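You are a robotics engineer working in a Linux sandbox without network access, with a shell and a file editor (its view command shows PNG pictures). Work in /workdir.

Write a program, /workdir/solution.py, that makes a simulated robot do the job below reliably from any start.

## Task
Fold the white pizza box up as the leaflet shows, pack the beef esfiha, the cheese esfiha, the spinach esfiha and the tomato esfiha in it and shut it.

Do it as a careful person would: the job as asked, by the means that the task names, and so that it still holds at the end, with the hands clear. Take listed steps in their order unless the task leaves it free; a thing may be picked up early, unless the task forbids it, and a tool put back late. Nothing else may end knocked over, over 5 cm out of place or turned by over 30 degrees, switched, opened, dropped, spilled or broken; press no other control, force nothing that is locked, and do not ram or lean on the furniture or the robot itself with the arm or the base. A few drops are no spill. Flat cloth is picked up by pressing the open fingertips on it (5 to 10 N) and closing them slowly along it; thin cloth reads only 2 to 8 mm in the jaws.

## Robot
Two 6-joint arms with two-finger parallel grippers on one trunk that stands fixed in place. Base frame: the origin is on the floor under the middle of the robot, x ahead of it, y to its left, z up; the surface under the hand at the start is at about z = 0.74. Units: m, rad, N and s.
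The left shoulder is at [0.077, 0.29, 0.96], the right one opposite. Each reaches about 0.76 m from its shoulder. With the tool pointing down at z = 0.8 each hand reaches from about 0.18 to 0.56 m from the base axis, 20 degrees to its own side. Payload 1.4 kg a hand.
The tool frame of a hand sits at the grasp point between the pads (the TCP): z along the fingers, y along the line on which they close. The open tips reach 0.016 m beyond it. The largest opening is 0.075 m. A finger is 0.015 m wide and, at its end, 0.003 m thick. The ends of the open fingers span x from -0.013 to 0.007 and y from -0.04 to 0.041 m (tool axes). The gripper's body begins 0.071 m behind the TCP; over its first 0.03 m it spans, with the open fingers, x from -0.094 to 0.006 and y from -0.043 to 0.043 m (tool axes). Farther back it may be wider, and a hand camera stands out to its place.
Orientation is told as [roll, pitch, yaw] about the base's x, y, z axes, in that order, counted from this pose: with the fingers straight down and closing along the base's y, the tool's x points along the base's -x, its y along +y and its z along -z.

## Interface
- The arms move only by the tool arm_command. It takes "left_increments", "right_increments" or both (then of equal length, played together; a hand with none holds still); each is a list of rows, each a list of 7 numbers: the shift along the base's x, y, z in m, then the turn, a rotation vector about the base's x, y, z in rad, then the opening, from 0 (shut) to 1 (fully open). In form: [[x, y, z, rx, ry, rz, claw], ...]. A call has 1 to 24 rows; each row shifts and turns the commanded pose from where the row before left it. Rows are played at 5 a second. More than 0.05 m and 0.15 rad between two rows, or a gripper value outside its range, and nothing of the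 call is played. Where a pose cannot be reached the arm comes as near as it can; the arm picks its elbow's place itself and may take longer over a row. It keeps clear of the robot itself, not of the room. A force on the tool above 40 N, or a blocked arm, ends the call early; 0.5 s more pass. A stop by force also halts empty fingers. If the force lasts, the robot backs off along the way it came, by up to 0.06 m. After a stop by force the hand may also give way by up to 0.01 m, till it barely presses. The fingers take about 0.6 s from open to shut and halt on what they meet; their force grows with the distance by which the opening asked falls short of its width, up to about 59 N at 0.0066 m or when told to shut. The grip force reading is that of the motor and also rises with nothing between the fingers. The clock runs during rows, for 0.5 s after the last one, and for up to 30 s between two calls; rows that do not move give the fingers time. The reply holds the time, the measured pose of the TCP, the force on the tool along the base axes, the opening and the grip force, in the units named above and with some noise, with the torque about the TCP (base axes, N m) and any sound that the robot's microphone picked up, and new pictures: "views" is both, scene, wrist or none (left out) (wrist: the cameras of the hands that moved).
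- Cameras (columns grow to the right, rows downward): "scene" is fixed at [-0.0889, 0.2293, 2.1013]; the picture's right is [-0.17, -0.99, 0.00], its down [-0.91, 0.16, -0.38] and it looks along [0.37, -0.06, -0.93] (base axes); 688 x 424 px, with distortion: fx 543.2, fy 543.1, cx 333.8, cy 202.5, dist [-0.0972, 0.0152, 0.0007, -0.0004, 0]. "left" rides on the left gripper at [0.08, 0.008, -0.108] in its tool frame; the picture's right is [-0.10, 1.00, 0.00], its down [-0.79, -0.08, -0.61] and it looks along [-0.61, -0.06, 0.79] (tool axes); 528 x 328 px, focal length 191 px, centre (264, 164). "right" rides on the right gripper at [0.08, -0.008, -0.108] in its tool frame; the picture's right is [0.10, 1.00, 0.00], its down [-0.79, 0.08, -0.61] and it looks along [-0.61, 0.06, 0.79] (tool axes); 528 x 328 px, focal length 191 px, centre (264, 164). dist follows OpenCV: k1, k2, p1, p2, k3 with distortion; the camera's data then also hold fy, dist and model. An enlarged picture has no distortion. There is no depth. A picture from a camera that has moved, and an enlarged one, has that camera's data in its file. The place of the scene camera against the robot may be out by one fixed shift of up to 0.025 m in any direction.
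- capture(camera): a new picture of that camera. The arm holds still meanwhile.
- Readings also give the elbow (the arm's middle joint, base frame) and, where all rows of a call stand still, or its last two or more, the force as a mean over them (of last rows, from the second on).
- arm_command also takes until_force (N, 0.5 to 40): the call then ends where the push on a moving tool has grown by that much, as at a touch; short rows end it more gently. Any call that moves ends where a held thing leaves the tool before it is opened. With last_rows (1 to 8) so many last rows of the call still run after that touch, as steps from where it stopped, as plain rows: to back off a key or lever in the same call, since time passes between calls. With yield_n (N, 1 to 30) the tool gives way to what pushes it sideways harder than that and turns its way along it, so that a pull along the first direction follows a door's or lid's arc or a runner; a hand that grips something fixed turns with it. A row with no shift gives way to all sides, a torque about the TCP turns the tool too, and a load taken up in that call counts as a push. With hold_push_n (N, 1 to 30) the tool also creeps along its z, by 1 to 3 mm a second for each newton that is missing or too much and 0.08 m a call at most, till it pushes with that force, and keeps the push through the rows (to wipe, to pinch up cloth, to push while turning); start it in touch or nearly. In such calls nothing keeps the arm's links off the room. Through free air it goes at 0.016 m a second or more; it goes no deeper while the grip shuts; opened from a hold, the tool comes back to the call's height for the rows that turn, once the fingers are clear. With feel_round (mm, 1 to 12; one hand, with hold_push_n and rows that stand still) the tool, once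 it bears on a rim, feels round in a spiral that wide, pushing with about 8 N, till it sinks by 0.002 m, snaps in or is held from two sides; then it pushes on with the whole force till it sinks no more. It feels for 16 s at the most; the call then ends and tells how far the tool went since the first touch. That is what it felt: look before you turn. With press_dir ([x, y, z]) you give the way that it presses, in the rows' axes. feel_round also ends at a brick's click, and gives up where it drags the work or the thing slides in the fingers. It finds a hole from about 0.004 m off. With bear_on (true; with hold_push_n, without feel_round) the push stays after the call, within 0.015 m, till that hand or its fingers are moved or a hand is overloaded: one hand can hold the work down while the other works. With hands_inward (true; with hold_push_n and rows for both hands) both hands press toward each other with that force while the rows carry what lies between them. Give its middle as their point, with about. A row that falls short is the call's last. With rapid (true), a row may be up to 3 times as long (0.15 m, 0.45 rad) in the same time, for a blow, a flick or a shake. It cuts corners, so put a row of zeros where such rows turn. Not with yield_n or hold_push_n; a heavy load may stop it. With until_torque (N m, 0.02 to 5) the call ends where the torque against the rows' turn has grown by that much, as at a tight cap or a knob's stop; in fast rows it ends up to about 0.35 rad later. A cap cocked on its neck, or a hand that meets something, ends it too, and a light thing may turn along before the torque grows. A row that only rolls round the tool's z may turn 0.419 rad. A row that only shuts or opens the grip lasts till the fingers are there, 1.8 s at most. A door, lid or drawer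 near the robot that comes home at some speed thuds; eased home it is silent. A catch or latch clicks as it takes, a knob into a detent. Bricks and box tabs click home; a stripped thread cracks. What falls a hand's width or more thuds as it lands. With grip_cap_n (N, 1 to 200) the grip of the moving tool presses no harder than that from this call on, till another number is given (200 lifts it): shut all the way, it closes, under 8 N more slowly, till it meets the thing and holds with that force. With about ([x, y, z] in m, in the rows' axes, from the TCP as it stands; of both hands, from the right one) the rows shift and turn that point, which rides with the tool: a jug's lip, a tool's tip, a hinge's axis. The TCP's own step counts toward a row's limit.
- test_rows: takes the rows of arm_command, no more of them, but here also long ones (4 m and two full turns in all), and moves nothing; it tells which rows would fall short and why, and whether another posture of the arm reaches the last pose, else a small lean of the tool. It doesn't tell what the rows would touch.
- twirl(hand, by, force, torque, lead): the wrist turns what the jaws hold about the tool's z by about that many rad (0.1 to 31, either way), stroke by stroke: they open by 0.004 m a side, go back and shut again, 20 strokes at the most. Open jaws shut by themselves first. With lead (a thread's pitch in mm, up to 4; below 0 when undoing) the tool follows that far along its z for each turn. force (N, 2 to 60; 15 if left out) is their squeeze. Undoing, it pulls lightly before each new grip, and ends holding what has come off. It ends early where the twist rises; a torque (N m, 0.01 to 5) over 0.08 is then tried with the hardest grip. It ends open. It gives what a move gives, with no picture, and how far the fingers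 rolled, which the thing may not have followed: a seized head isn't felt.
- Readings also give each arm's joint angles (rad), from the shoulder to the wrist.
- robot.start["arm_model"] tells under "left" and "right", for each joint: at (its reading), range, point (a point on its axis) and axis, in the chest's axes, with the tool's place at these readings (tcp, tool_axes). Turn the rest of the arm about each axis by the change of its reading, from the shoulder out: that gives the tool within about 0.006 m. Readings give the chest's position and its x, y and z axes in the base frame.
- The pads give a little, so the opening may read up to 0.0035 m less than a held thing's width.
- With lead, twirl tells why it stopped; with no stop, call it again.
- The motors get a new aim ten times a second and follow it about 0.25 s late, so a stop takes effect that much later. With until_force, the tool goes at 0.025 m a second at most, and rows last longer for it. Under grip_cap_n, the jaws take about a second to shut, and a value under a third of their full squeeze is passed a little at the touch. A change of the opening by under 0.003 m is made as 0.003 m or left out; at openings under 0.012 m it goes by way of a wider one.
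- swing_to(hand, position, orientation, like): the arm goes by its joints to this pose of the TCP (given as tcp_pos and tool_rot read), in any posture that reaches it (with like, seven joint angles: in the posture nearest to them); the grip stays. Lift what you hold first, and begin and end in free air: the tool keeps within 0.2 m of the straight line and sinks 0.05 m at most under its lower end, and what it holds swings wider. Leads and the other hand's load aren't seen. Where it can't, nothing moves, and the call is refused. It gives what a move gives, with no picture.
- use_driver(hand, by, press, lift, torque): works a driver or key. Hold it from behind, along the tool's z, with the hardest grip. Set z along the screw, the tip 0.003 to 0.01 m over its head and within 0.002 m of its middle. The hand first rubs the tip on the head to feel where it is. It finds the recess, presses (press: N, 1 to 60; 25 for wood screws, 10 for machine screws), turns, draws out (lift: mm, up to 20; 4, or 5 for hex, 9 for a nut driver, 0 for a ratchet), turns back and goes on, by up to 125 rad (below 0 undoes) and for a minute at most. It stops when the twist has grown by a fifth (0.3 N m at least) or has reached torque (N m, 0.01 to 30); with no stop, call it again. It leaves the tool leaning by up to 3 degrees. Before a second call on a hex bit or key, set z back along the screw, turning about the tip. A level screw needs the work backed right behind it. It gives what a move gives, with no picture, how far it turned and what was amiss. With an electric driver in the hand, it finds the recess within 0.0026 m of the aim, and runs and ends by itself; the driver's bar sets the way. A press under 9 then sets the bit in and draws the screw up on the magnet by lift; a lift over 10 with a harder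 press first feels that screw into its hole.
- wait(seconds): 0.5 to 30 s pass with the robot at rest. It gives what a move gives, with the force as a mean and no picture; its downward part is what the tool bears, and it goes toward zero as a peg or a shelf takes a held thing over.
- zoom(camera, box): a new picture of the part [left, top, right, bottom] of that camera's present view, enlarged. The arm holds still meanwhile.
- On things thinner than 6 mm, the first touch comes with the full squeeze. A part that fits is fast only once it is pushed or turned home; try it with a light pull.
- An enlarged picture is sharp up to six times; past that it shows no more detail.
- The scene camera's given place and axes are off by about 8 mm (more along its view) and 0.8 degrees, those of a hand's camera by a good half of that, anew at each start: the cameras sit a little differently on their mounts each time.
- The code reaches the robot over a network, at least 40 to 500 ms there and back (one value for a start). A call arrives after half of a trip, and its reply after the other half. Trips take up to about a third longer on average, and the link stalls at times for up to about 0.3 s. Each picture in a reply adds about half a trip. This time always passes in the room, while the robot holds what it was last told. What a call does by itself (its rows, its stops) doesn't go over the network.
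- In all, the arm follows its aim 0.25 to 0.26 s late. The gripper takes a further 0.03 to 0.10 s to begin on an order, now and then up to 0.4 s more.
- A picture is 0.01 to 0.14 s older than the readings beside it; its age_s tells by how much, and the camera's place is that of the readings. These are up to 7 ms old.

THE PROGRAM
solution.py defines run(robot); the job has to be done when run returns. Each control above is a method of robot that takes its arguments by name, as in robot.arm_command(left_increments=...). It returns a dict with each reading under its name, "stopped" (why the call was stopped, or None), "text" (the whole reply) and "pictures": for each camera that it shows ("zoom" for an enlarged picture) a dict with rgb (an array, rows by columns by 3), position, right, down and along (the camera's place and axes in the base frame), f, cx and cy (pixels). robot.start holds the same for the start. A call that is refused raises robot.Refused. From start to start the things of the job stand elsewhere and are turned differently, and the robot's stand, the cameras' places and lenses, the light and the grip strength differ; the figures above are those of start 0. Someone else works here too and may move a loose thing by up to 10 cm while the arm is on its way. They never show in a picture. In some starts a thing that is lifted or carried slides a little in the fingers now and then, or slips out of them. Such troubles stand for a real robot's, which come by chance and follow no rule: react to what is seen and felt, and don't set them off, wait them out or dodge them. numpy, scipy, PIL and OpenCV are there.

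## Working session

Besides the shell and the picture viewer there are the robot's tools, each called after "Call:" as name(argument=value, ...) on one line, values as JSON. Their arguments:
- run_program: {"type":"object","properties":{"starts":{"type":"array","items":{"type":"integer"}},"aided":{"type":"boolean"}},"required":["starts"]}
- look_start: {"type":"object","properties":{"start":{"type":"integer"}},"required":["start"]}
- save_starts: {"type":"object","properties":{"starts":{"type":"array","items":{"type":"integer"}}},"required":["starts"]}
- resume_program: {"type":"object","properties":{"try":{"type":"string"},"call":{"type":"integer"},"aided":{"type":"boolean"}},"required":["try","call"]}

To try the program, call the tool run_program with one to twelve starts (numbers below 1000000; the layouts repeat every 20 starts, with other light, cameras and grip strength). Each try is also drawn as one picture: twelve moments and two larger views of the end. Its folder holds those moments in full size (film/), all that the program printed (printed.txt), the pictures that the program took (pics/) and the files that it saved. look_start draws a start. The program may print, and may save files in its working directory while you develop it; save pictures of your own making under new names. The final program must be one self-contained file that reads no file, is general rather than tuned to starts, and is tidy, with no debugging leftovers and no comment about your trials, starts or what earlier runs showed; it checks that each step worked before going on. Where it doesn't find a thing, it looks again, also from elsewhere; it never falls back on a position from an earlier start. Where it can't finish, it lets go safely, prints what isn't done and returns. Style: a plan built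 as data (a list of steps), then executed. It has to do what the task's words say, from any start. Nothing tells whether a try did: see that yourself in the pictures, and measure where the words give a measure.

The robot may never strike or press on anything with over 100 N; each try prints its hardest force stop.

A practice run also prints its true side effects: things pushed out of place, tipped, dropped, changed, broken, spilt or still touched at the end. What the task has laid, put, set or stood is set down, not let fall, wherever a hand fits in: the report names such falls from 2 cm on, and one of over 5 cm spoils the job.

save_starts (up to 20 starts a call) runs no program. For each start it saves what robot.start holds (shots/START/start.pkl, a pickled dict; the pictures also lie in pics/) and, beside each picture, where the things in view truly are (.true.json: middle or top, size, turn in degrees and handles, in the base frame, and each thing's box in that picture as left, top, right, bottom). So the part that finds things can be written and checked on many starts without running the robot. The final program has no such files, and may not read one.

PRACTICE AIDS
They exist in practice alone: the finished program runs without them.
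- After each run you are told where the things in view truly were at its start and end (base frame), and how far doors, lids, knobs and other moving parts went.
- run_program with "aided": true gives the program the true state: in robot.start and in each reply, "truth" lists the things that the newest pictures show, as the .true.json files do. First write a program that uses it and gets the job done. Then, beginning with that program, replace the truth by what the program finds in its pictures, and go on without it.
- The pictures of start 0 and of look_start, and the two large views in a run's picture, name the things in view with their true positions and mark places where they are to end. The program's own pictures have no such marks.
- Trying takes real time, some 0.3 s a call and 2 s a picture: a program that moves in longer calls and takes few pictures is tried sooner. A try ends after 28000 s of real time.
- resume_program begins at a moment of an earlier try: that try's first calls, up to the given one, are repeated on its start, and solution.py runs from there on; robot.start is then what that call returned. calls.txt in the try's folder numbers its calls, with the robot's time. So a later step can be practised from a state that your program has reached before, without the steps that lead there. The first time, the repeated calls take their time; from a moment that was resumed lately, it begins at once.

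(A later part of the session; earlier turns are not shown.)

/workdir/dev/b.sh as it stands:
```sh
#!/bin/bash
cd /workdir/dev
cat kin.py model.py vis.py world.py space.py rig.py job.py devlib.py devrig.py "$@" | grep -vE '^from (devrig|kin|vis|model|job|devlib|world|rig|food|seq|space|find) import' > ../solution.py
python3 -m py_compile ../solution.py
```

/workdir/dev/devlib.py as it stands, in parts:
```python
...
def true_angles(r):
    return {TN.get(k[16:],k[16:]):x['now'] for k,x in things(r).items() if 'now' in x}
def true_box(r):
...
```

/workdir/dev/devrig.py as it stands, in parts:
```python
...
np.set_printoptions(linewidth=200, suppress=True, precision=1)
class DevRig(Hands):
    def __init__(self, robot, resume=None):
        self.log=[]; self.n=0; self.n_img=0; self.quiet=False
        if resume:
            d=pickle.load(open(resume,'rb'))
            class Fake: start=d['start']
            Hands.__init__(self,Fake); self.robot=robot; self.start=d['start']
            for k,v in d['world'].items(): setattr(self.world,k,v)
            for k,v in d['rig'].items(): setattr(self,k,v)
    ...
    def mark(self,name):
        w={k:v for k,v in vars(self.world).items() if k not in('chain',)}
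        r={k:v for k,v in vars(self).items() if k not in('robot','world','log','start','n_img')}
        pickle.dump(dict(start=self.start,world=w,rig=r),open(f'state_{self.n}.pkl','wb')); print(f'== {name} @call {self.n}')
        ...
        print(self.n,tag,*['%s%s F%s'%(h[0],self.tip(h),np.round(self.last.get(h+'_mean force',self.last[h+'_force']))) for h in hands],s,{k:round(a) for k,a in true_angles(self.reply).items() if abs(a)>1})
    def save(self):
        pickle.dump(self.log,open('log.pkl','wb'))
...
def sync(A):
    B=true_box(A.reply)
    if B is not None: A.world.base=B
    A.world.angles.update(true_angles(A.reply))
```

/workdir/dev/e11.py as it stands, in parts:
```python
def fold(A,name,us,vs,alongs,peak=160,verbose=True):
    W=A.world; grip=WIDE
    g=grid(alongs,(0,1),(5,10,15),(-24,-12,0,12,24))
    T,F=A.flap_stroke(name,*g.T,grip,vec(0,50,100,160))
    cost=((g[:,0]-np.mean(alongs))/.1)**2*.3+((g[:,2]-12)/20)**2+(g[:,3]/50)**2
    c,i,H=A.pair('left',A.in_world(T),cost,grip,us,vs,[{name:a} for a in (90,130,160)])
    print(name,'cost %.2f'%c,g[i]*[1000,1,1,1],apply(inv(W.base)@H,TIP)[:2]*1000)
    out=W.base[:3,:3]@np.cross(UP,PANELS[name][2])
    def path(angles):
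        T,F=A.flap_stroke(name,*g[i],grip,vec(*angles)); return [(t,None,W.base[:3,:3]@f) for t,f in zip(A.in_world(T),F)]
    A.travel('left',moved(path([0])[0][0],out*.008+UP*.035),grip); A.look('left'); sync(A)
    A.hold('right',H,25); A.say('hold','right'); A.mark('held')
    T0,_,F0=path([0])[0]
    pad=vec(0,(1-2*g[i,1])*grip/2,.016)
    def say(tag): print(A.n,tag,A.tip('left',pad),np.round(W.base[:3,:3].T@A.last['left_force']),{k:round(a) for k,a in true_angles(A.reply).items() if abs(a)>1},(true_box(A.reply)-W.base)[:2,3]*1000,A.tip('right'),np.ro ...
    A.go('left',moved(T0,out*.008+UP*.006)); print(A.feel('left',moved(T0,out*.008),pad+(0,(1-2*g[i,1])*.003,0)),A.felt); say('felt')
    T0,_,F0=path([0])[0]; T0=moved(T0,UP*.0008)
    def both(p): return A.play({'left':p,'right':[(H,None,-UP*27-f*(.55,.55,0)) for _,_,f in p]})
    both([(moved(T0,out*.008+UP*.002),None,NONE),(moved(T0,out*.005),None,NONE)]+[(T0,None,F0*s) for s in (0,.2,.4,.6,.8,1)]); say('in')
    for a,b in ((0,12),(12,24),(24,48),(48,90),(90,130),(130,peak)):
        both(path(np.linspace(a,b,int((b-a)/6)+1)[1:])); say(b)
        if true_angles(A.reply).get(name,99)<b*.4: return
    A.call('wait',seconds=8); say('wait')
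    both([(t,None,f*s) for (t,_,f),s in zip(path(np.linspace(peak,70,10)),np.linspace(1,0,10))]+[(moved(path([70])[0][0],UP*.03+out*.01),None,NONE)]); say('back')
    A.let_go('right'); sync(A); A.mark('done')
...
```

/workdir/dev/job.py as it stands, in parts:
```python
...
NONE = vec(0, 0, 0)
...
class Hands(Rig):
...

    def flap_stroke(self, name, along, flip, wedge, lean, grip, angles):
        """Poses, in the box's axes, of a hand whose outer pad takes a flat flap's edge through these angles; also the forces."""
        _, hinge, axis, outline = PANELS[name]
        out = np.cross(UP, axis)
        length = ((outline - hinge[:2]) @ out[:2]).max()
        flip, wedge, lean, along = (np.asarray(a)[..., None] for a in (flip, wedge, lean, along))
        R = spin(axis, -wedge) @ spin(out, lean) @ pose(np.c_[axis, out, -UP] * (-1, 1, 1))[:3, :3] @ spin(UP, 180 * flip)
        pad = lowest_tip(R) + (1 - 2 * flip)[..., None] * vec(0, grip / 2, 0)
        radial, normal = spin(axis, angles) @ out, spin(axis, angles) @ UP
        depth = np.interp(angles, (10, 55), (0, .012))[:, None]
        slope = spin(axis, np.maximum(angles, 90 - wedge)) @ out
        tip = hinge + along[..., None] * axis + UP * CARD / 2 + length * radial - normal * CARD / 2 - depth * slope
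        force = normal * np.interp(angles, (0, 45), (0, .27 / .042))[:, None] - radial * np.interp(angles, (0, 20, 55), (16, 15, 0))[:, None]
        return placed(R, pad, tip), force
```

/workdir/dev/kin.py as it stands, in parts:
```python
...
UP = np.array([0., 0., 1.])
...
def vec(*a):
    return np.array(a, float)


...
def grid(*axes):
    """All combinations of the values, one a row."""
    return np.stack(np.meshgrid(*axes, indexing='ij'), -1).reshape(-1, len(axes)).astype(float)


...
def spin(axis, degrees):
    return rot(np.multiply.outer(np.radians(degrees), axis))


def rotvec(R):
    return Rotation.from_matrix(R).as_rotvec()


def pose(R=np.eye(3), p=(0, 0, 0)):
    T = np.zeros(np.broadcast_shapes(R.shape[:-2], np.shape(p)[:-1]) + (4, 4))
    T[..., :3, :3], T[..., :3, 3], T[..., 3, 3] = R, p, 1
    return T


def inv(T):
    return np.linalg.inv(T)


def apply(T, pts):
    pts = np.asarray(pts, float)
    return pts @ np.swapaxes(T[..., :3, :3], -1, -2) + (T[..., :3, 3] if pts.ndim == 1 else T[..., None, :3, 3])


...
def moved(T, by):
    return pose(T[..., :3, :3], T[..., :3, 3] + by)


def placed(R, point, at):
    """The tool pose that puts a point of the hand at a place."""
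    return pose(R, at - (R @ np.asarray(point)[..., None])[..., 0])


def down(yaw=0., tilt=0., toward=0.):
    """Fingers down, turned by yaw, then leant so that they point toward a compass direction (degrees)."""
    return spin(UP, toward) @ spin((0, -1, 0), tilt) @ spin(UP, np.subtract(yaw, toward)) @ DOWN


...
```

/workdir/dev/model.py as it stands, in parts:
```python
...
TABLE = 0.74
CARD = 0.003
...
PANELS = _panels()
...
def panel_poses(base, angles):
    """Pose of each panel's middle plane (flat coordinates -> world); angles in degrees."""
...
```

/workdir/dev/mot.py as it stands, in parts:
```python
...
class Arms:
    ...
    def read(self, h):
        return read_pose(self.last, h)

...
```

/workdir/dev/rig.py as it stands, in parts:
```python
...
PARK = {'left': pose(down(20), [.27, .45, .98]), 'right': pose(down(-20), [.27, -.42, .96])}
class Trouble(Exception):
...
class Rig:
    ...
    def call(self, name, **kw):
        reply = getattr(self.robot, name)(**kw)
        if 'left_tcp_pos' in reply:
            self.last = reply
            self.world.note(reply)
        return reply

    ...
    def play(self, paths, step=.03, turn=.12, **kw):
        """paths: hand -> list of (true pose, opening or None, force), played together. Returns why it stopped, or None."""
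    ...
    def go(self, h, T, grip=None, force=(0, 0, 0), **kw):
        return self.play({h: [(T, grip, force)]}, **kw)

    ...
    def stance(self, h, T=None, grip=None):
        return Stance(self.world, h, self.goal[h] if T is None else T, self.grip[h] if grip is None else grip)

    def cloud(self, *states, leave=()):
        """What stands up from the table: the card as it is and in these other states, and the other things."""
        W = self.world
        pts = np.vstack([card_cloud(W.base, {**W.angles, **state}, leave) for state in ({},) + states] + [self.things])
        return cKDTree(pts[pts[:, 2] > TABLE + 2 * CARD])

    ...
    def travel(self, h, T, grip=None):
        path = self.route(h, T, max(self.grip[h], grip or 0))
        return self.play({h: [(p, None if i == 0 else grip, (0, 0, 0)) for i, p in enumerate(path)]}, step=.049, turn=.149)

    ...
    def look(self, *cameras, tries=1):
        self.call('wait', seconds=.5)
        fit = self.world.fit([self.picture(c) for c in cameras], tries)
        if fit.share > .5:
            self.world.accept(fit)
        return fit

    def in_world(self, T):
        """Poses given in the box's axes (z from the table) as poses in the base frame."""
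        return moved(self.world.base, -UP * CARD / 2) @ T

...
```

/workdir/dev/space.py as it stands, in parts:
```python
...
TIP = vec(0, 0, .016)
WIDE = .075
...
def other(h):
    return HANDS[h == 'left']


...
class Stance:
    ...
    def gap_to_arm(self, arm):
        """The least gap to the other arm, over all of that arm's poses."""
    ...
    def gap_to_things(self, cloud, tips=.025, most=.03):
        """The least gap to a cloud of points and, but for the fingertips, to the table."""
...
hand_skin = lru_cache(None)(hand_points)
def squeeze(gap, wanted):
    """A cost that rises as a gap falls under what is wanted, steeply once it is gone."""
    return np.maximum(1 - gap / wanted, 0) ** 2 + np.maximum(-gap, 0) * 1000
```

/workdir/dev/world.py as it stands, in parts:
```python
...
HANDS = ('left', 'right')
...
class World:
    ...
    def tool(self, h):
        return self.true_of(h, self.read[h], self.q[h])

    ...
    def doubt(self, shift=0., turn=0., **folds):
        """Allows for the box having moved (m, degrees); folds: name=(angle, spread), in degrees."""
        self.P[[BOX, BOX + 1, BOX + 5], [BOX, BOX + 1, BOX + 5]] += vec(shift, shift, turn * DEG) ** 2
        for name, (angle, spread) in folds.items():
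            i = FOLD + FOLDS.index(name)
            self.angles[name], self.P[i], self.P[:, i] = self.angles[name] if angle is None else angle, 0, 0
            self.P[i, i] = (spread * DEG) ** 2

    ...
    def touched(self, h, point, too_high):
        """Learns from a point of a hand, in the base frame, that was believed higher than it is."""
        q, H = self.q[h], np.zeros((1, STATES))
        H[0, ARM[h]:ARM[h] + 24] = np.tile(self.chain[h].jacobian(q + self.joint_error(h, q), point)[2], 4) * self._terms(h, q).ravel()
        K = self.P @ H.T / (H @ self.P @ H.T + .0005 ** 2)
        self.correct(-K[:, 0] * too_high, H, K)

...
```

Call:
resume_program(try="024_start17", call=34, aided=true)

```text
start 17: the program ran to its end; ended at 83 s after 32 calls; force stops 0; side effects: esfiha box is still touched; picture: runs/025_start17/film.png
truly, at the start (base frame, m): white pizza box middle [0.381, 0.153, 0.741], turned 14.0 degrees; beef esfiha middle [0.253, -0.211, 0.752], turned -97.0 degrees; white pizza box inside top [0.381, 0.155, 0.743], turned 14.0 degrees; cheese esfiha middle [0.327, -0.163, 0.752], turned -27.0 degrees; spinach esfiha middle [0.388, -0.227, 0.752], turned 43.0 degrees; tomato esfiha middle [0.462, -0.179, 0.752], turned 113.0 degrees; esfiha tray middle [0.358, -0.195, 0.744], turned -97.0 degrees; white pizza box left side middle [0.269, 0.125, 0.741], turned to 0.0 degrees (shut 90.0, open 0.0); white pizza box left front ear middle [0.299, 0.006, 0.741], turned to -0.0 degrees (shut 90.0, open 0.0); white pizza box front wall middle [0.41, 0.036, 0.741], turned to -0.0 degrees (shut 90.0, open 0.0); white pizza box wall top middle [0.417, 0.009, 0.741], turned to -0.0 degrees (shut 90.0, open 0.0); white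 pizza box inner wall middle [0.424, -0.017, 0.741], turned to 0.0 degrees (shut 90.0, open 0.0); white pizza box left back ear middle [0.24, 0.242, 0.741], turned to 0.0 degrees (shut 90.0, open 0.0); white pizza box back wall middle [0.352, 0.27, 0.741], turned to -0.0 degrees (shut 90.0, open 0.0); white pizza box right side middle [0.494, 0.181, 0.741], turned to 0.0 degrees (shut 90.0, open 0.0); white pizza box right front ear middle [0.523, 0.062, 0.741], turned to -0.0 degrees (shut 90.0, open 0.0)
truly, at the end (base frame, m): white pizza box middle [0.381, 0.153, 0.741], turned 14.0 degrees; beef esfiha middle [0.253, -0.211, 0.752], turned -97.0 degrees; white pizza box inside top [0.38, 0.155, 0.743], turned 14.0 degrees; cheese esfiha middle [0.327, -0.163, 0.752], turned -27.0 degrees; spinach esfiha middle [0.388, -0.227, 0.752], turned 43.0 degrees; tomato esfiha middle [0.462, -0.179, 0.752], turned 113.0 degrees; white pizza box right side middle [0.493, 0.182, 0.741], turned to -0.0 degrees (shut 90.0, open 0.0); white pizza box left side middle [0.269, 0.125, 0.741], turned to 0.1 degrees (shut 90.0, open 0.0); white pizza box right back ear middle [0.463, 0.298, 0.742], turned to 0.0 degrees (shut 90.0, open 0.0); white pizza box front wall middle [0.411, 0.036, 0.742], turned to 0.0 degrees (shut 90.0, open 0.0); white pizza box left front ear middle [0.299, 0.006, 0.742], turned to 0.0 degrees (shut 90.0, open 0.0); white pizza box wall top middle [0.417, 0.01, 0.742], turned to -0.0 degrees (shut 90.0, open 0.0); white pizza box inner wall middle [0.424, -0.016, 0.742], turned to -0.0 degrees (shut 90.0, open 0.0); white pizza box back wall middle [0.351, 0.27, 0.741], turned to 0.1 degrees (shut 90.0, open 0.0); white pizza box right front ear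 middle [0.523, 0.063, 0.742], turned to 0.0 degrees (shut 90.0, open 0.0); white pizza box left back ear middle [0.24, 0.242, 0.742], turned to 0.0 degrees (shut 90.0, open 0.0)
truly, parts that move: white pizza box left side turns from 90 (shut) to 0 (open) degrees: 0 at the start, 0 to 0.1 on the way, 0.1 at the end; white pizza box left front ear turns from 90 (shut) to 0 (open) degrees: -0 at the start, -0 to -0 on the way, 0 at the end; white pizza box front wall turns from 90 (shut) to 0 (open) degrees: -0 at the start, -0 to -0 on the way, 0 at the end; white pizza box wall top turns from 90 (shut) to 0 (open) degrees: -0 at the start, -0 to -0 on the way, -0 at the end; white pizza box inner wall turns from 90 (shut) to 0 (open) degrees: 0 at the start, 0 to 0 on the way, -0 at the end; white pizza box left back ear turns from 90 (shut) to 0 (open) degrees: 0 at the start, 0 to 0 on the way, 0 at the end; white pizza box back wall turns from 90 (shut) to 0 (open) degrees: -0 at the start, -0 to 0.1 on the way, 0.1 at the end; white pizza box right side turns from 90 (shut) to 0 (open) degrees: 0 at the start, 0 to 11.8 on the way, -0 at the end
wedge 15 0.0023352538388498045
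37 in [142.   26.2   1.3] [133.2  27.    0.1] tilt 14.4 [8. 3. 6.] 74.9 -0.0
38 3 [141.9  26.2   2.2] [133.2  27.    1. ] tilt 14.4 [13.  1.  3.] 74.9 -0.0
39 6 [142.2  26.1   3.2] [133.5  26.9   2. ] tilt 14.1 [13. -0. -1.] 74.9 0.4
41 9 [142.5  26.4   4.8] [133.8  27.2   3.6] tilt 14.0 [10. -0. -2.] 74.9 2.2
42 12 [142.5  26.3   7.5] [133.8  27.1   6.3] tilt 14.0 [11.  1. -3.] 74.9 5.0
43 16 [142.   26.4  11.1] [133.4  27.1   9.9] tilt 14.0 [12. -0. -5.] 74.9 9.2
44 off [149.8  30.5  25. ] [149.8  30.5  25. ] tilt 15.2 [-5.  0.  1.] 74.9 -0.0
wedge 4 -8.731861667321539e-05
48 in [140.4  26.3   0.6] [131.1  27.2  -2. ] tilt 3.6 [11.  0.  5.] 74.9 -0.0
49 3 [142.   25.7   2.2] [132.7  26.6  -0.5] tilt 3.2 [10.  1.  2.] 74.9 -0.0
50 6 [142.2  25.7   3.4] [132.9  26.6   0.7] tilt 3.0 [12.  0. -2.] 74.9 0.9
52 9 [142.1  25.7   5.6] [132.8  26.7   2.9] tilt 3.0 [10.  1. -3.] 74.9 3.5
53 12 [142.5  25.8   9. ] [133.   26.7   6.3] tilt 3.0 [10.  0. -2.] 74.9 7.3
54 16 [142.   26.1  13. ] [132.6  26.9  10.3] tilt 3.2 [14. -1. -5.] 74.9 11.8
55 off [149.3  28.3  23.1] [149.1  29.1  23.1] tilt 4.3 [-6.  3.  1.] 74.9 -0.0
wedge 4 0.00019348796947682434
59 in [140.6  24.4   0.5] [131.1  26.1  -2.1] tilt 3.6 [10.  2.  6.] 74.9 0.0
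60 3 [142.2  23.8   2. ] [132.7  25.5  -0.7] tilt 3.4 [13.  1.  2.] 74.9 0.0
61 6 [142.   23.8   2.9] [132.5  25.6   0.2] tilt 3.2 [11. -0. -1.] 74.9 0.3
63 9 [142.2  24.5   5.7] [132.8  26.2   3. ] tilt 3.2 [11. -1. -2.] 74.9 3.2
64 12 [142.2  23.8   7.4] [132.5  25.9   4.7] tilt 3.2 [10.  1. -2.] 74.9 5.5
65 16 [142.   23.9  11.4] [132.3  26.1   8.7] tilt 3.2 [12. -1. -4.] 74.9 9.9
66 off [150.3  28.9  24.1] [149.9  30.2  24.1] tilt 4.0 [-4.  1.  0.] 74.9 -0.0
```

```bash
cd /workdir/dev; sed -i 's/(0, 20, 55), (16, 15, 0))/(0, 25, 60), (14, 13, 0))/; s/np.interp(angles, (0, 45), (0, .27 \/ .042))/np.interp(angles, (0, 15, 45), (0, 5, 6.5))/' job.py; sed -i 's/<b\*.4: return/<b*.4-8: return/; s/T0=moved(T0,UP\*.0008)//' e11.py; sed -i 's/T0,_,F0=path(\[0\])\[0\]; $/T0,_,F0=path([0])[0]/' e11.py; ./b.sh e11.py
```

```text
(no output)
```

Call:
resume_program(try="008_start17", call=28, aided=true)

```text
start 17: the program ran to its end; ended at 60 s after 12 calls; force stops 0; side effects: esfiha box is still touched; picture: runs/026_start17/film.png
truly, at the start (base frame, m): white pizza box middle [0.381, 0.153, 0.741], turned 14.0 degrees; beef esfiha middle [0.253, -0.211, 0.752], turned -97.0 degrees; white pizza box inside top [0.381, 0.155, 0.743], turned 14.0 degrees; cheese esfiha middle [0.327, -0.163, 0.752], turned -27.0 degrees; spinach esfiha middle [0.388, -0.227, 0.752], turned 43.0 degrees; tomato esfiha middle [0.462, -0.179, 0.752], turned 113.0 degrees; esfiha tray middle [0.358, -0.195, 0.744], turned -97.0 degrees; white pizza box left side middle [0.269, 0.125, 0.741], turned to 0.0 degrees (shut 90.0, open 0.0); white pizza box left front ear middle [0.299, 0.006, 0.741], turned to -0.0 degrees (shut 90.0, open 0.0); white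 pizza box front wall middle [0.41, 0.036, 0.741], turned to -0.0 degrees (shut 90.0, open 0.0); white pizza box wall top middle [0.417, 0.009, 0.741], turned to -0.0 degrees (shut 90.0, open 0.0); white pizza box inner wall middle [0.424, -0.017, 0.741], turned to 0.0 degrees (shut 90.0, open 0.0); white pizza box left back ear middle [0.24, 0.242, 0.741], turned to 0.0 degrees (shut 90.0, open 0.0); white pizza box back wall middle [0.352, 0.27, 0.741], turned to -0.0 degrees (shut 90.0, open 0.0); white pizza box right side middle [0.494, 0.181, 0.741], turned to 0.0 degrees (shut 90.0, open 0.0); white pizza box right front ear middle [0.523, 0.062, 0.741], turned to -0.0 degrees (shut 90.0, open 0.0)
truly, at the end (base frame, m): white pizza box middle [0.381, 0.153, 0.741], turned 14.0 degrees; beef esfiha middle [0.253, -0.211, 0.752], turned -97.0 degrees; white pizza box inside top [0.38, 0.155, 0.743], turned 14.0 degrees; cheese esfiha middle [0.327, -0.163, 0.752], turned -27.0 degrees; spinach esfiha middle [0.388, -0.227, 0.752], turned 43.0 degrees; tomato esfiha middle [0.462, -0.179, 0.752], turned 113.0 degrees; white pizza box left side middle [0.269, 0.125, 0.741], turned to 0.0 degrees (shut 90.0, open 0.0); white pizza box right side middle [0.493, 0.182, 0.742], turned to 0.5 degrees (shut 90.0, open 0.0); white pizza box front wall middle [0.41, 0.036, 0.742], turned to 0.0 degrees (shut 90.0, open 0.0); white pizza box left front ear middle [0.299, 0.006, 0.742], turned to 0.0 degrees (shut 90.0, open 0.0); white pizza box right back ear middle [0.463, 0.298, 0.742], turned to 0.0 degrees (shut 90.0, open 0.0); white pizza box back wall middle [0.351, 0.27, 0.741], turned to 0.0 degrees (shut 90.0, open 0.0); white pizza box wall top middle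 [0.417, 0.01, 0.742], turned to -0.0 degrees (shut 90.0, open 0.0); white pizza box inner wall middle [0.424, -0.016, 0.742], turned to -0.0 degrees (shut 90.0, open 0.0); white pizza box left back ear middle [0.239, 0.241, 0.741], turned to 0.0 degrees (shut 90.0, open 0.0); white pizza box right front ear middle [0.523, 0.063, 0.742], turned to 0.0 degrees (shut 90.0, open 0.0)
truly, parts that move: white pizza box left side turns from 90 (shut) to 0 (open) degrees: 0 at the start, 0 to 0 on the way, 0 at the end; white pizza box left front ear turns from 90 (shut) to 0 (open) degrees: -0 at the start, -0 to -0 on the way, 0 at the end; white pizza box front wall turns from 90 (shut) to 0 (open) degrees: -0 at the start, -0 to -0 on the way, 0 at the end; white pizza box wall top turns from 90 (shut) to 0 (open) degrees: -0 at the start, -0 to -0 on the way, -0 at the end; white pizza box inner wall turns from 90 (shut) to 0 (open) degrees: 0 at the start, 0 to 0 on the way, -0 at the end; white pizza box left back ear turns from 90 (shut) to 0 (open) degrees: 0 at the start, 0 to 0 on the way, 0 at the end; white pizza box back wall turns from 90 (shut) to 0 (open) degrees: -0 at the start, -0 to -0 on the way, 0 at the end; white pizza box right side turns from 90 (shut) to 0 (open) degrees: 0 at the start, 0 to 8.9 on the way, 0.5 at the end
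sideF cost 0.12 [-30.   1.  15.   0.] [-49.2 -31.6]
look 31 0.95 [ 2.7 -3.3  1.4] {}
34 hold r[-52.1 -31.2   4.6] F[-1.  0. 25.] box[0. 0. 0.] t0 {}
== held @call 34
True 0.0023362326153612
36 felt [147.8  29.4  -0. ] [-1.  0.  9.] {} [0. 0.] [-52.1 -31.1   4.4] [-1.  0. 24.]
37 in [141.9  25.9   1.3] [10.  3.  6.] {} [0. 0.] [-51.6 -31.6   4.2] [-9. -2. 28.]
38 12 [143.1  25.9   5.6] [ 9.  0. -2.] {'sideF': 3} [0. 0.] [-51.9 -31.4   5. ] [-6. -2. 28.]
39 24 [142.6  25.6  10.9] [13.  2. -2.] {'sideF': 9} [-0.2  0.4] [-51.7 -31.8   5.3] [-7.  1. 28.]
40 48 [95.8 29.4 25.6] [ 3. -1. -1.] {} [-0.6  0.4] [-51.8 -31.4   4.3] [-4. -3. 26.]
```

```bash
cd /workdir/dev; python - <<'E'
s=open('job.py').read()
a=s.index("        radial, normal = spin")
s=s[:a]+'''        radial, normal = spin(axis, angles) @ out, spin(axis, angles) @ UP
        depth = np.interp(angles, (12, 45), (.005, .012))[:, None] * (not edge_on)
        slope = spin(axis, np.maximum(angles, 90 - wedge)) @ out
        tip = hinge + along[..., None] * axis + UP * CARD / 2 + length * radial - normal * CARD / 2 - depth * slope
        if edge_on:
            return placed(R, pad, tip), normal * np.interp(angles, (0, 12), (0, 7))[:, None] - radial * edge_on
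        return placed(R, pad, tip), normal * np.interp(angles, (12, 30), (0, 7))[:, None] - radial * np.interp(angles, (12, 20, 60), (0, 4, 0))[:, None]
'''
s=s.replace("lean, grip, angles):","lean, grip, angles, edge_on=0):")
open('job.py','w').write(s)
s=open('e11.py').read()
s=s.replace("def path(angles):","def path(angles,e=0):").replace("vec(*angles))","vec(*angles),e)").replace("path([0])","path([0],E)").replace("grip=WIDE\n","grip=WIDE; E=19\n").replace("-UP*27-f*(.55,.55,0)","-UP*28-f*(.6,.6,0)")
a=s.index("    for a,b in"); b=s.index("    A.call('wait'")
s=s[:a]+'''    for a,b in ((0,12),(12,24),(24,36)):
        both(path(np.linspace(a,b,int((b-a)/4)+1)[1:],E)); say(b)
    both([(t,None,f*s) for (t,_,f),s in zip(path((30,24,20,18),E),(.8,.5,.2,0))]+[(moved(path([18],E)[0][0],out*.008),None,NONE),(moved(path([12])[0][0],out*.008-UP*.002),None,NONE)]); say('off')
    if true_angles(A.reply).get(name,99)<6: return
    for a,b in ((6,30),(30,54),(54,90),(90,132),(132,peak)):
        both(path(np.linspace(a,b,int((b-a)/6)+1)[1:])); say(b)
'''+s[b:]
open('e11.py','w').write(s)
E
./b.sh e11.py
```

```text
(no output)
```

Call:
resume_program(try="008_start17", call=28, aided=true)

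```text
start 17: the program ran to its end; ended at 63 s after 13 calls; force stops 0; side effects: esfiha box is still touched; picture: runs/027_start17/film.png
truly, at the start (base frame, m): white pizza box middle [0.381, 0.153, 0.741], turned 14.0 degrees; beef esfiha middle [0.253, -0.211, 0.752], turned -97.0 degrees; white pizza box inside top [0.381, 0.155, 0.743], turned 14.0 degrees; cheese esfiha middle [0.327, -0.163, 0.752], turned -27.0 degrees; spinach esfiha middle [0.388, -0.227, 0.752], turned 43.0 degrees; tomato esfiha middle [0.462, -0.179, 0.752], turned 113.0 degrees; esfiha tray middle [0.358, -0.195, 0.744], turned -97.0 degrees; white pizza box left side middle [0.269, 0.125, 0.741], turned to 0.0 degrees (shut 90.0, open 0.0); white pizza box left front ear middle [0.299, 0.006, 0.741], turned to -0.0 degrees (shut 90.0, open 0.0); white pizza box front wall middle [0.41, 0.036, 0.741], turned to -0.0 degrees (shut 90.0, open 0.0); white pizza box wall top middle [0.417, 0.009, 0.741], turned to -0.0 degrees (shut 90.0, open 0.0); white pizza box inner wall middle [0.424, -0.017, 0.741], turned to 0.0 degrees (shut 90.0, open 0.0); white pizza box left back ear middle [0.24, 0.242, 0.741], turned to 0.0 degrees (shut 90.0, open 0.0); white pizza box back wall middle [0.352, 0.27, 0.741], turned to -0.0 degrees (shut 90.0, open 0.0); white pizza box right side middle [0.494, 0.181, 0.741], turned to 0.0 degrees (shut 90.0, open 0.0); white pizza box right front ear middle [0.523, 0.062, 0.741], turned to -0.0 degrees (shut 90.0, open 0.0)
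truly, at the end (base frame, m): white pizza box middle [0.379, 0.154, 0.741], turned 15.0 degrees; beef esfiha middle [0.253, -0.211, 0.752], turned -97.0 degrees; white pizza box inside top [0.379, 0.156, 0.743], turned 15.0 degrees; cheese esfiha middle [0.327, -0.163, 0.752], turned -27.0 degrees; spinach esfiha middle [0.388, -0.227, 0.752], turned 43.0 degrees; tomato esfiha middle [0.462, -0.179, 0.752], turned 113.0 degrees; white pizza box right side middle [0.491, 0.184, 0.743], turned to 4.5 degrees (shut 90.0, open 0.0); white pizza box left side middle [0.268, 0.124, 0.741], turned to 0.0 degrees (shut 90.0, open 0.0); white pizza box right back ear middle [0.46, 0.3, 0.743], turned to 0.1 degrees (shut 90.0, open 0.0); white pizza box front wall middle [0.411, 0.037, 0.742], turned to 0.0 degrees (shut 90.0, open 0.0); white pizza box left front ear middle [0.299, 0.006, 0.742], turned to 0.0 degrees (shut 90.0, open 0.0); white pizza box wall top middle [0.418, 0.011, 0.742], turned to -0.0 degrees (shut 90.0, open 0.0); white pizza box right front ear middle [0.523, 0.066, 0.743], turned to 0.0 degrees (shut 90.0, open 0.0); white pizza box back wall middle [0.348, 0.271, 0.741], turned to 0.0 degrees (shut 90.0, open 0.0); white pizza box inner wall middle [0.425, -0.015, 0.742], turned to -0.0 degrees (shut 90.0, open 0.0); white pizza box left back ear middle [0.237, 0.24, 0.741], turned to 0.0 degrees (shut 90.0, open 0.0)
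truly, parts that move: white pizza box left side turns from 90 (shut) to 0 (open) degrees: 0 at the start, 0 to 0 on the way, 0 at the end; white pizza box left front ear turns from 90 (shut) to 0 (open) degrees: -0 at the start, -0 to -0 on the way, 0 at the end; white pizza box front wall turns from 90 (shut) to 0 (open) degrees: -0 at the start, -0 to -0 on the way, 0 at the end; white pizza box wall top turns from 90 (shut) to 0 (open) degrees: -0 at the start, -0 to -0 on the way, -0 at the end; white pizza box inner wall turns from 90 (shut) to 0 (open) degrees: 0 at the start, 0 to 0 on the way, -0 at the end; white pizza box left back ear turns from 90 (shut) to 0 (open) degrees: 0 at the start, 0 to 0 on the way, 0 at the end; white pizza box back wall turns from 90 (shut) to 0 (open) degrees: -0 at the start, -0 to -0 on the way, 0 at the end; white pizza box right side turns from 90 (shut) to 0 (open) degrees: 0 at the start, 0 to 19.5 on the way, 4.5 at the end
sideF cost 0.12 [-30.   1.  15.   0.] [-49.2 -31.6]
look 31 0.95 [ 2.6 -3.3  1.5] {}
34 hold r[-53.2 -30.3   4.4] F[-1.  0. 26.] box[0. 0. 0.] t0 {}
== held @call 34
True 0.002515515818075631
36 felt [147.9  29.7  -0. ] [-1.  0.  9.] {} [0. 0.] [-53.2 -30.3   4.4] [-1. -0. 24.]
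37 in [142.8  25.3   0.9] [20.  3.  5.] {} [0. 0.] [-52.9 -32.9   4. ] [-14.  -1.  29.]
38 12 [143.1  26.    7.9] [12.  2. -1.] {'sideF': 8} [-0.2  0. ] [-53.3 -32.5   4.8] [-12.  -2.  28.]
39 24 [142.4  25.7  13.9] [17.  1. -2.] {'sideF': 14} [-0.6  0.4] [-53.6 -32.5   4.8] [-12.  -1.  28.]
40 36 [141.7  24.7  20. ] [18.  0. -2.] {'sideF': 20} [-2.  1.] [-53.  -32.9   5. ] [-12.  -1.  26.]
41 off [146.9  26.1   2.8] [-6.  1.  2.] {'sideF': 4} [-2.2  1. ] [-53.6 -28.7   4.6] [ 0. -1. 27.]
```

```bash
cd /workdir/dev; python - <<'E'
s=open('e11.py').read()
a=s.index("    for a,b in ((0,12)"); b=s.index("    both([(t,None,f*s)")
s=s[:a]+'''    bias=0; z0=apply(A.tool('left'),pad)[2]-apply(T0,pad)[2]
    for a in (6,12,18,24,30,34):
        (T,_,F),=path([a],E); both([(moved(T,UP*bias),None,F)]); bias+=.9*(apply(T,pad)[2]+.003-apply(A.tool('left'),pad)[2]); say((a,round(bias*1000,1)))
'''+s[b:]
open('e11.py','w').write(s)
E
./b.sh e11.py
```

```text
(no output)
```

Call:
resume_program(try="008_start17", call=28, aided=true)

```text
start 17: the program ran to its end; ended at 84 s after 24 calls; force stops 0; side effects: none; picture: runs/028_start17/film.png
truly, at the start (base frame, m): white pizza box middle [0.381, 0.153, 0.741], turned 14.0 degrees; beef esfiha middle [0.253, -0.211, 0.752], turned -97.0 degrees; white pizza box inside top [0.381, 0.155, 0.743], turned 14.0 degrees; cheese esfiha middle [0.327, -0.163, 0.752], turned -27.0 degrees; spinach esfiha middle [0.388, -0.227, 0.752], turned 43.0 degrees; tomato esfiha middle [0.462, -0.179, 0.752], turned 113.0 degrees; esfiha tray middle [0.358, -0.195, 0.744], turned -97.0 degrees; white pizza box left side middle [0.269, 0.125, 0.741], turned to 0.0 degrees (shut 90.0, open 0.0); white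 pizza box left front ear middle [0.299, 0.006, 0.741], turned to -0.0 degrees (shut 90.0, open 0.0); white pizza box front wall middle [0.41, 0.036, 0.741], turned to -0.0 degrees (shut 90.0, open 0.0); white pizza box wall top middle [0.417, 0.009, 0.741], turned to -0.0 degrees (shut 90.0, open 0.0); white pizza box inner wall middle [0.424, -0.017, 0.741], turned to 0.0 degrees (shut 90.0, open 0.0); white pizza box left back ear middle [0.24, 0.242, 0.741], turned to 0.0 degrees (shut 90.0, open 0.0); white pizza box back wall middle [0.352, 0.27, 0.741], turned to -0.0 degrees (shut 90.0, open 0.0); white pizza box right side middle [0.494, 0.181, 0.741], turned to 0.0 degrees (shut 90.0, open 0.0); white pizza box right front ear middle [0.523, 0.062, 0.741], turned to -0.0 degrees (shut 90.0, open 0.0)
truly, at the end (base frame, m): white pizza box middle [0.381, 0.154, 0.741], turned 14.0 degrees; beef esfiha middle [0.253, -0.211, 0.752], turned -97.0 degrees; white pizza box inside top [0.38, 0.155, 0.743], turned 14.0 degrees; cheese esfiha middle [0.327, -0.163, 0.752], turned -27.0 degrees; spinach esfiha middle [0.388, -0.227, 0.752], turned 43.0 degrees; tomato esfiha middle [0.462, -0.179, 0.752], turned 113.0 degrees; white pizza box right side middle [0.47, 0.176, 0.766], turned to 89.2 degrees (shut 90.0, open 0.0); white pizza box left side middle [0.269, 0.125, 0.742], turned to 0.1 degrees (shut 90.0, open 0.0); white pizza box front wall middle [0.411, 0.037, 0.742], turned to 0.0 degrees (shut 90.0, open 0.0); white pizza box right back ear middle [0.45, 0.293, 0.765], turned to -22.2 degrees (shut 90.0, open 0.0); white pizza box left front ear middle [0.299, 0.006, 0.742], turned to 0.0 degrees (shut 90.0, open 0.0); white pizza box wall top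 middle [0.417, 0.01, 0.742], turned to -0.0 degrees (shut 90.0, open 0.0); white pizza box back wall middle [0.351, 0.271, 0.742], turned to 0.1 degrees (shut 90.0, open 0.0); white pizza box inner wall middle [0.424, -0.016, 0.742], turned to -0.0 degrees (shut 90.0, open 0.0); white pizza box right front ear middle [0.51, 0.063, 0.765], turned to -22.2 degrees (shut 90.0, open 0.0); white pizza box left back ear middle [0.239, 0.241, 0.742], turned to 0.1 degrees (shut 90.0, open 0.0)
truly, parts that move: white pizza box left side turns from 90 (shut) to 0 (open) degrees: 0 at the start, 0 to 0.1 on the way, 0.1 at the end; white pizza box left front ear turns from 90 (shut) to 0 (open) degrees: -0 at the start, -0 to -0 on the way, 0 at the end; white pizza box front wall turns from 90 (shut) to 0 (open) degrees: -0 at the start, -0 to -0 on the way, 0 at the end; white pizza box wall top turns from 90 (shut) to 0 (open) degrees: -0 at the start, -0 to -0 on the way, -0 at the end; white pizza box inner wall turns from 90 (shut) to 0 (open) degrees: 0 at the start, 0 to 0 on the way, -0 at the end; white pizza box left back ear turns from 90 (shut) to 0 (open) degrees: 0 at the start, 0 to 0.1 on the way, 0.1 at the end; white pizza box back wall turns from 90 (shut) to 0 (open) degrees: -0 at the start, -0 to 0.1 on the way, 0.1 at the end; white pizza box right side turns from 90 (shut) to 0 (open) degrees: 0 at the start, 0 to 152 on the way, 89.2 at the end
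sideF cost 0.12 [-30.   1.  15.   0.] [-49.2 -31.6]
look 31 0.95 [ 2.8 -3.3  1.3] {}
34 hold r[-52.2 -30.3   4.6] F[-0.  0. 25.] box[0. 0. 0.] t0 {}
== held @call 34
True 0.0024904288842255706
36 felt [147.9  29.8  -0. ] [-1.  1.  8.] {} [0. 0.] [-52.1 -30.3   4.5] [-0. -0. 24.]
37 in [142.7  25.3   0.6] [12.  4.  6.] {} [0. 0.] [-52.3 -32.7   4.6] [-11.   2.  28.]
38 (6, np.float64(4.5)) [143.5  25.4   3. ] [13.  2. -2.] {'sideF': 2} [0. 0.] [-52.5 -32.5   4.7] [-12.  -1.  28.]
39 (12, np.float64(6.3)) [142.8  25.7  10.9] [19.  1. -1.] {'sideF': 12} [-0.2  0. ] [-52.5 -32.8   4.7] [-12.  -1.  27.]
40 (18, np.float64(8.3)) [141.9  25.1  15.6] [16.  2. -3.] {'sideF': 17} [-0.4  0.4] [-52.8 -32.9   4.8] [-13.   0.  27.]
41 (24, np.float64(9.5)) [140.1  25.2  21.2] [15.  1. -0.] {'sideF': 23} [-0.6  0.4] [-52.7 -32.9   4.8] [-12.  -0.  28.]
42 (30, np.float64(9.8)) [136.8  25.2  26.8] [14.  1. -0.] {'sideF': 31} [-0.6  0.4] [-52.7 -32.8   4.9] [-11.   1.  27.]
43 (34, np.float64(7.6)) [133.4  25.4  32.4] [16.  0.  3.] {'sideF': 39} [-0.6  0.4] [-52.8 -32.4   4.9] [-10.  -1.  26.]
44 off [148.7  28.8   2.7] [-2. -0.  2.] {'sideF': 16} [-0.6  0.4] [-54.2 -28.5   4.2] [ 2. -1. 27.]
45 30 [131.   28.1  15.6] [ 1.  2. -1.] {'sideF': 30} [-0.6  0.4] [-52.5 -31.7   4.2] [-4. -0. 26.]
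46 54 [124.   27.7  26.6] [12. -0. -2.] {'sideF': 45} [-0.6  0.4] [-52.3 -31.9   4.7] [-4. -0. 26.]
47 90 [99.5 26.9 37.7] [9. 0. 2.] {'sideF': 79} [-0.6  0.4] [-52.5 -31.7   4.1] [-4. -2. 27.]
48 132 [70.4 27.  28.3] [ 7. -2.  2.] {'sideF': 132} [-0.6  0.4] [-53.2 -31.8   3.3] [-4. -2. 27.]
49 160 [62.2 28.3 20.2] [ 3.  5. 22.] {'sideF': 143, 'bearF': -16, 'fearF': -16} [-0.6  0.4] [-52.5 -31.6   3.1] [-3. -2. 27.]
50 wait [61.1 27.8 17.7] [ 1.  1. 14.] {'sideF': 152, 'bearF': -49, 'fearF': -49} [-0.6  0.4] [-52.5 -31.6   3.1] [-3. -1. 26.]
51 back [118.1  28.4  61.1] [-0.  0. -1.] {'sideF': 89, 'bearF': -22, 'fearF': -22} [-0.6  0.4] [-54.  -29.9   2.6] [-1. -2. 26.]
== done @call 52
```

```bash
cd /workdir/dev; cat > job.py <<'E'
from rig import *

NONE = vec(0, 0, 0)
CREASE = .34
FLAT = pose(p=UP * CARD / 2)


def lowest_tip(R):
    """The corner of the fingertip that comes down first."""
    return TIP + np.clip(-R[..., 2, :1] * .05, -.006, .006) * vec(1, 0, 0)


def free_edge(name, states):
    """In each state, in the box's axes: the middle of a panel's free edge, the way out to it and the way in which it folds."""
    _, hinge, axis, outline = PANELS[name]
    out = np.cross(UP, axis)
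    T = np.array([panel_poses(FLAT, state)[name] for state in states])
    reach = ((outline - hinge[:2]) @ out[:2]).max() - (.003 if name == 'inner' else 0)
    return apply(T, hinge + out * reach), T[:, :3, :3] @ out, T[:, :3, 2]


class Grasp:
    """Ways to set a hand across a hinge of the flat card: a place along it, either way round, tilted across it and along it."""

    def __init__(self, name, along, flip, wedge, lean):
        self.name, self.along, self.flip, self.wedge, self.lean = name, *(np.asarray(a)[..., None] for a in (along, flip, wedge, lean))
        self.axis = PANELS[name][2]
        self.out = np.cross(UP, self.axis)

    def attitude(self, wedge):
        return spin(self.axis, -wedge) @ spin(self.out, self.lean) @ np.c_[-self.axis, self.out, -UP] @ spin(UP, 180 * self.flip)

    def finger(self, outward):
        """The point of a fingertip that lies this far outward from the middle of the jaws."""
        return lowest_tip(self.attitude(self.wedge)) + ((1 - 2 * self.flip) * outward)[..., None] * vec(0, 1, 0)

    def poses(self, tips, outward, wedge=None):
        return placed(self.attitude(self.wedge if wedge is None else wedge), self.finger(outward), tips + self.along[..., None] * self.axis)

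    def behind(self, states, depth, slope=0):
        """Where a fingertip has to be to push the panel to these states, reaching so deep past its edge."""
        edge, radial, normal = free_edge(self.name, states)
        angle = np.degrees(np.arctan2(radial[:, 2], radial @ self.out) + 1) % 360 - np.degrees(1)
        return edge - normal * CARD / 2 - np.asarray(depth)[..., None] * (spin(self.axis, np.maximum(angle, 90 - self.wedge + slope)) @ self.out)


class Hands(Rig):
    """What the hands can do with the card."""

    def holds(self, h, us, vs, cloud):
        """The ways in which a hand can press on the card, with their cost."""
        spots = grid(us, vs)
        at = apply(self.world.base, np.c_[spots, np.full(len(spots), CARD / 2)])
        to = at.mean(0) - self.world.chain[h].points[0]
        heading = np.degrees(np.arctan2(to[1], to[0]))
        g = grid(np.arange(-105, 106, 35), (0, 12, 24, 34, 42, 50), (-75, -50, -25, 0, 25, 50, 75))
        g = g[(g[:, 1] > 0) | (g[:, 2] == 0)]
        R = down(heading + g[:, 0], g[:, 1], heading + g[:, 2])
        T = placed(R, lowest_tip(R), at[:, None]).reshape(-1, 4, 4)
        cost = ((g[:, 1] / 70) ** 2 + .15 * ((spots - spots.mean(0)) ** 2).sum(1, keepdims=True) / .05 ** 2).ravel()
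        S = self.stance(h, T, 0)
        cost += squeeze(S.reach, .015) + squeeze(S.body, .012)
        keep = np.argsort(cost)[:1500]
        S = self.stance(h, T[keep], 0)
        return S, cost[keep] + squeeze(S.gap_to_things(cloud), .012)

    def pair(self, h, paths, cost, grip, us, vs, states):
        """Picks one of a working hand's paths, and a pose for the other hand to hold the card down meanwhile."""
        S = self.stance(h, paths, grip)
        cost = cost + squeeze(S.reach.min(1), .012) + squeeze(S.body.min(1), .01)
        holds, hold_cost = self.holds(other(h), us, vs, self.cloud(*states))
        best = np.inf, None, None
        for i in np.argsort(cost)[:40]:
            if cost[i] + hold_cost.min() < best[0]:
                total = cost[i] + hold_cost + squeeze(holds.gap_to_arm(self.stance(h, paths[i], grip)), .02)
                best = min(best, (total.min(), i, total.argmin()))
        return best[0], best[1], holds.T[best[2]]

    def feel(self, h, T, point, level=TABLE):
        """Lowers a point of the hand onto a level surface to learn how high the hand truly is."""
        for depth in (.003, .006, .010, .014):
            self.go(h, moved(T, UP * (level - depth - apply(T, point)[2])), step=.003)
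            at = apply(self.world.tool(h), point)
            lag = at[2] - level + depth
            if lag > .0035:
                self.world.touched(h, at, at[2] + .4 * (lag - .001) - level)
                return
        raise Trouble('the table is not where it was seen')

    def hold(self, h, T, force):
        self.travel(h, moved(T, UP * .012), 0)
        self.go(h, moved(T, UP * .003), step=.005)
        self.play({h: [(T, None, -UP * force * share) for share in (0, .15, .35, .6, .8, 1)]})

    def let_go(self, h):
        T, push = self.goal[h], self.push[h]
        self.play({h: [(T, None, push * share) for share in (.6, .3, 0)] + [(moved(T, UP * .015), None, NONE)]})

    def work(self, h, poses, forces=NONE, grips=None, **kw):
        """Takes a hand through poses and forces given in the box's axes, while the holding hand leans against it."""
        poses = self.in_world(poses.reshape(-1, 4, 4))
        forces = np.broadcast_to(forces, (len(poses), 3)) @ self.world.base[:3, :3].T
        paths = {h: list(zip(poses, np.broadcast_to(grips, len(poses)), forces))}
        held = self.push[other(h)][2]
        if held < -1:
            paths[other(h)] = [(self.goal[other(h)], None, UP * held - f * (.6, .6, 0)) for f in forces]
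        return self.play(paths, **kw)

    def clear(self, h):
        """Parks a hand."""
        if np.linalg.norm((self.goal[h] - PARK[h])[:3, 3]) > .02:
            self.travel(h, PARK[h])

    def prise(self, h, grasp, states, push, lever):
        """Lifts a flat panel by the friction of a fingertip that is pressed against its cut edge."""
        edge, radial, normal = free_edge(grasp.name, states)
        poses = grasp.poses(edge - normal * CARD / 2, WIDE / 2)
        forces = normal * CREASE / lever * np.minimum(np.arange(len(states)) / 2, 1)[:, None] - radial * push
        pad, outside = grasp.finger(WIDE / 2)[0], moved(poses[0], grasp.out * .008)
        self.work(h, moved(outside, UP * .006))
        self.feel(h, self.in_world(outside), grasp.finger(WIDE / 2 + .003)[0])
        self.work(h, moved(poses[0], [grasp.out * .008 + UP * .002, grasp.out * .005] + [NONE] * 6), np.outer((0, 0, 0, .2, .4, .6, .8, 1), forces[0]))
        lag, start = 0, None
        for T, force, out in zip(poses[1:], forces[1:], radial[1:]):
            self.work(h, moved(T, UP * lag), force)
            miss = apply(inv(self.in_world(np.eye(4))) @ self.tool(h), pad) - apply(T, pad)
            self.trace('prise', h, pad, np.round(miss * 1000, 1))
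            lag = np.clip(lag + .9 * (.002 - miss[2]), -.005, .015)
            if miss @ out < -.008:
                self.work(h, moved(outside, UP * .04))
                return False
        middle = len(poses) // 2
        self.work(h, np.r_[poses[:middle - 1:-1], [moved(poses[middle], grasp.out * .012)]], forces[middle] * np.linspace(1, 0, len(poses) - middle + 1)[:, None] ** 2)
        return True

    def trace(self, *a):
        pass


class Job(Hands):
    def raise_side(self, name):
        s, W = np.sign(PANELS[name][1][0]), self.world
        g = grid((-.05, -.025, 0, .025, .05), (0, 1), (5, 10, 15), (-24, -12, 0, 12, 24))
        angles = np.r_[12:151:6]
        states = [{name: a} for a in angles]
        depth = np.interp(angles, (12, 45), (.005, .012))
        ways = Grasp(name, *g.T)
        paths = self.in_world(ways.poses(ways.behind(states[::5] + states[-1:], .008), WIDE / 2))
        cost, i, hold = self.pair('left', paths, .3 * (g[:, 0] / .1) ** 2 + ((g[:, 2] - 12) / 20) ** 2 + (g[:, 3] / 50) ** 2, WIDE,
                                  -s * vec(0, .025, .05), (-.055, -.03, 0), states[12::5])
        self.trace('plan', None, None, (cost, g[i], apply(inv(W.base) @ hold, TIP)[:2] * 1000))
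        grasp = Grasp(name, *g[i])
        self.clear('right')
        self.travel('left', moved(paths[i, 0], W.base[:3, :3] @ grasp.out * .008 + UP * .035), WIDE)
        self.see('left')
        self.hold('right', hold, 28)
        if not self.prise('left', grasp, [{name: a} for a in (0, 6, 12, 18, 24, 29, 33)], 19, .048):
            raise Trouble('slipped')
        _, radial, normal = free_edge(name, states)
        poses = grasp.poses(grasp.behind(states, depth), WIDE / 2)
        forces = normal * np.interp(angles, (12, 30, 130, 150), (0, 7, 7, 11))[:, None] - radial * np.interp(angles, (12, 20, 60), (0, 4, 0))[:, None]
        self.work('left', moved(poses[0], grasp.out * .01 - UP * .002))
        self.work('left', poses, forces)
        self.trace('over', 'left', grasp.finger(WIDE / 2)[0], '')
        self.call('wait', seconds=8)
        self.trace('waited', 'left', grasp.finger(WIDE / 2)[0], '')
        self.work('left', poses[:8:-1], forces[:8:-1] * np.linspace(1, 0, len(poses) - 9)[:, None])
        self.work('left', moved(poses[9], UP * .035))
        self.let_go('right')
        W.doubt(.002, .5, **{name: (86, 6), 'fear' + name[-1]: (-15, 12), 'bear' + name[-1]: (-15, 12)})
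        self.see('left')

    def ear_paths(self, name, R, angles):
        """Poses of a shut hand that takes an ear through these angles, and the forces."""
        side, W = PANELS[name][0], self.world
        T = np.array([panel_poses(FLAT, {side: min(W.angles[side], 90), name: a})[name] for a in angles])
        out = np.cross(UP, PANELS[name][2])
        at = apply(T, (np.sign(PANELS[name][1][0]) * .117, 0, -CARD / 2) + out * (.0932 + .034))
        skin = apply(pose(R), hand_skin(0.)[hand_skin(0.)[:, 2] > -.03] - TIP)
        proud = np.where(skin[..., 2:] < .02, skin @ T[:, :3, 2].T, 0).max(-2)
        return placed(R[..., None, :, :], TIP, at - proud[..., None] * T[:, :3, 2]), T[:, :3, 2] * 2

    def fold_ear(self, name):
        W, end = self.world, np.sign(PANELS[name][1][1])
        g = grid((-110, -90, -70, 70, 90, 110), (0, 12, 24, 36), np.arange(0, 360, 30))
        g = g[(g[:, 1] > 0) | (g[:, 2] == 0)]
        R, first = down(*g.T), min(W.angles[name], 0) - 25
        paths = self.in_world(self.ear_paths(name, R, np.linspace(first, 165, 5))[0])
        cost = (g[:, 1] / 50) ** 2 + ((np.abs(g[:, 0]) - 90) / 50) ** 2
        cost += squeeze(self.stance('left', paths, 0).gap_to_things(self.cloud(leave=[name]), .045).min(1), .008)
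        plans = [(*self.pair(h, paths, cost, 0, (-.04, 0, .04), -end * vec(.02, .055), [{name: 130}]), h) for h in HANDS]
        cost, i, hold, h = min(plans, key=lambda plan: plan[0])
        self.trace('plan', None, None, (h, [round(p[0], 2) for p in plans], g[i], apply(inv(W.base) @ hold, TIP)[:2] * 1000))
        self.clear(other(h))
        self.travel(h, moved(paths[i, 0], UP * .04), 0)
        self.see(h)
        self.hold(other(h), hold, 16)
        poses, forces = self.ear_paths(name, R[i], np.linspace(first, 165, 16))
        self.work(h, poses, forces * np.minimum(np.arange(16) / 4, 1)[:, None], step=.015)
        self.trace('over', h, TIP, '')
        self.call('wait', seconds=5)
        self.work(h, np.r_[poses[:6:-1], [moved(poses[7], UP * .04)]])
        self.let_go(other(h))
        W.doubt(.002, .5, **{name: (88, 10), PANELS[name][0]: (None, 4)})
        self.see(h)

    def see(self, *cameras):
        return self.look(*cameras)
E
python - <<'E'
s=open('devrig.py').read()
s=s.replace('class DevRig(Hands)','class DevRig(Job)').replace('Hands.','Job.')
s=s.replace('''    def save(self):''','''    def angs(self): return ' '.join('%s=%d'%(k,round(a)) for k,a in true_angles(self.reply).items() if abs(a)>1)
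    def trace(self,tag,h,point,extra):
        if tag in getattr(self,'mute',()): return
        if h is None: print(tag,extra); return
        B=true_box(self.reply); 
        print(self.n,tag,h[0],self.tip(h,point),'F',np.round(self.world.base[:3,:3].T@self.last[h+'_force']),extra,self.angs(),'' if B is None else (B-self.world.base)[:2,3]*1000)
    def see(self,*cameras):
        q=self.quiet; self.quiet=True; f=Job.see(self,*cameras); self.quiet=q
        B=true_box(self.reply); W=self.world
        print(self.n,'see',cameras[0][0],'%.2f'%f.share,'' if B is None else np.r_[(W.base-B)[:3,3]*1000,np.degrees(rotvec(W.base[:3,:3]@B[:3,:3].T)[2])],' '.join('%s=%d(%+d)'%(k,round(a),round(W.angles[k]-a)) for k,a in true_angles(self.reply).items() if abs(a)>2 or abs(W.angles[k]-a)>3))
        if getattr(self,'cheat',True): sync(self)
        return f
    def steps(self,*steps):
        try:
            for name,*args in steps:
                print('##',name,*args); getattr(self,name)(*args); self.mark(name)
        finally: self.save()
    def save(self):''')
s=s.replace("A.travel","A.travel")
s+='''
def resumed(robot,run,n):
    import glob
    A=DevRig(robot,resume=glob.glob(f'/workdir/runs/{run:03d}_*/state_{n}.pkl')[0]); A.reply=robot.start; sync(A); return A
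'''
open('devrig.py','w').write(s)
E
cat > e13.py <<'E'
def run(robot):
    A=resumed(robot,28,52); A.mute=('prise',)
    A.steps(('raise_side','sideN'),('fold_ear','fearN'),('fold_ear','fearF'),('fold_ear','bearN'),('fold_ear','bearF'))
E
./b.sh e13.py
```

```text
(no output)
```

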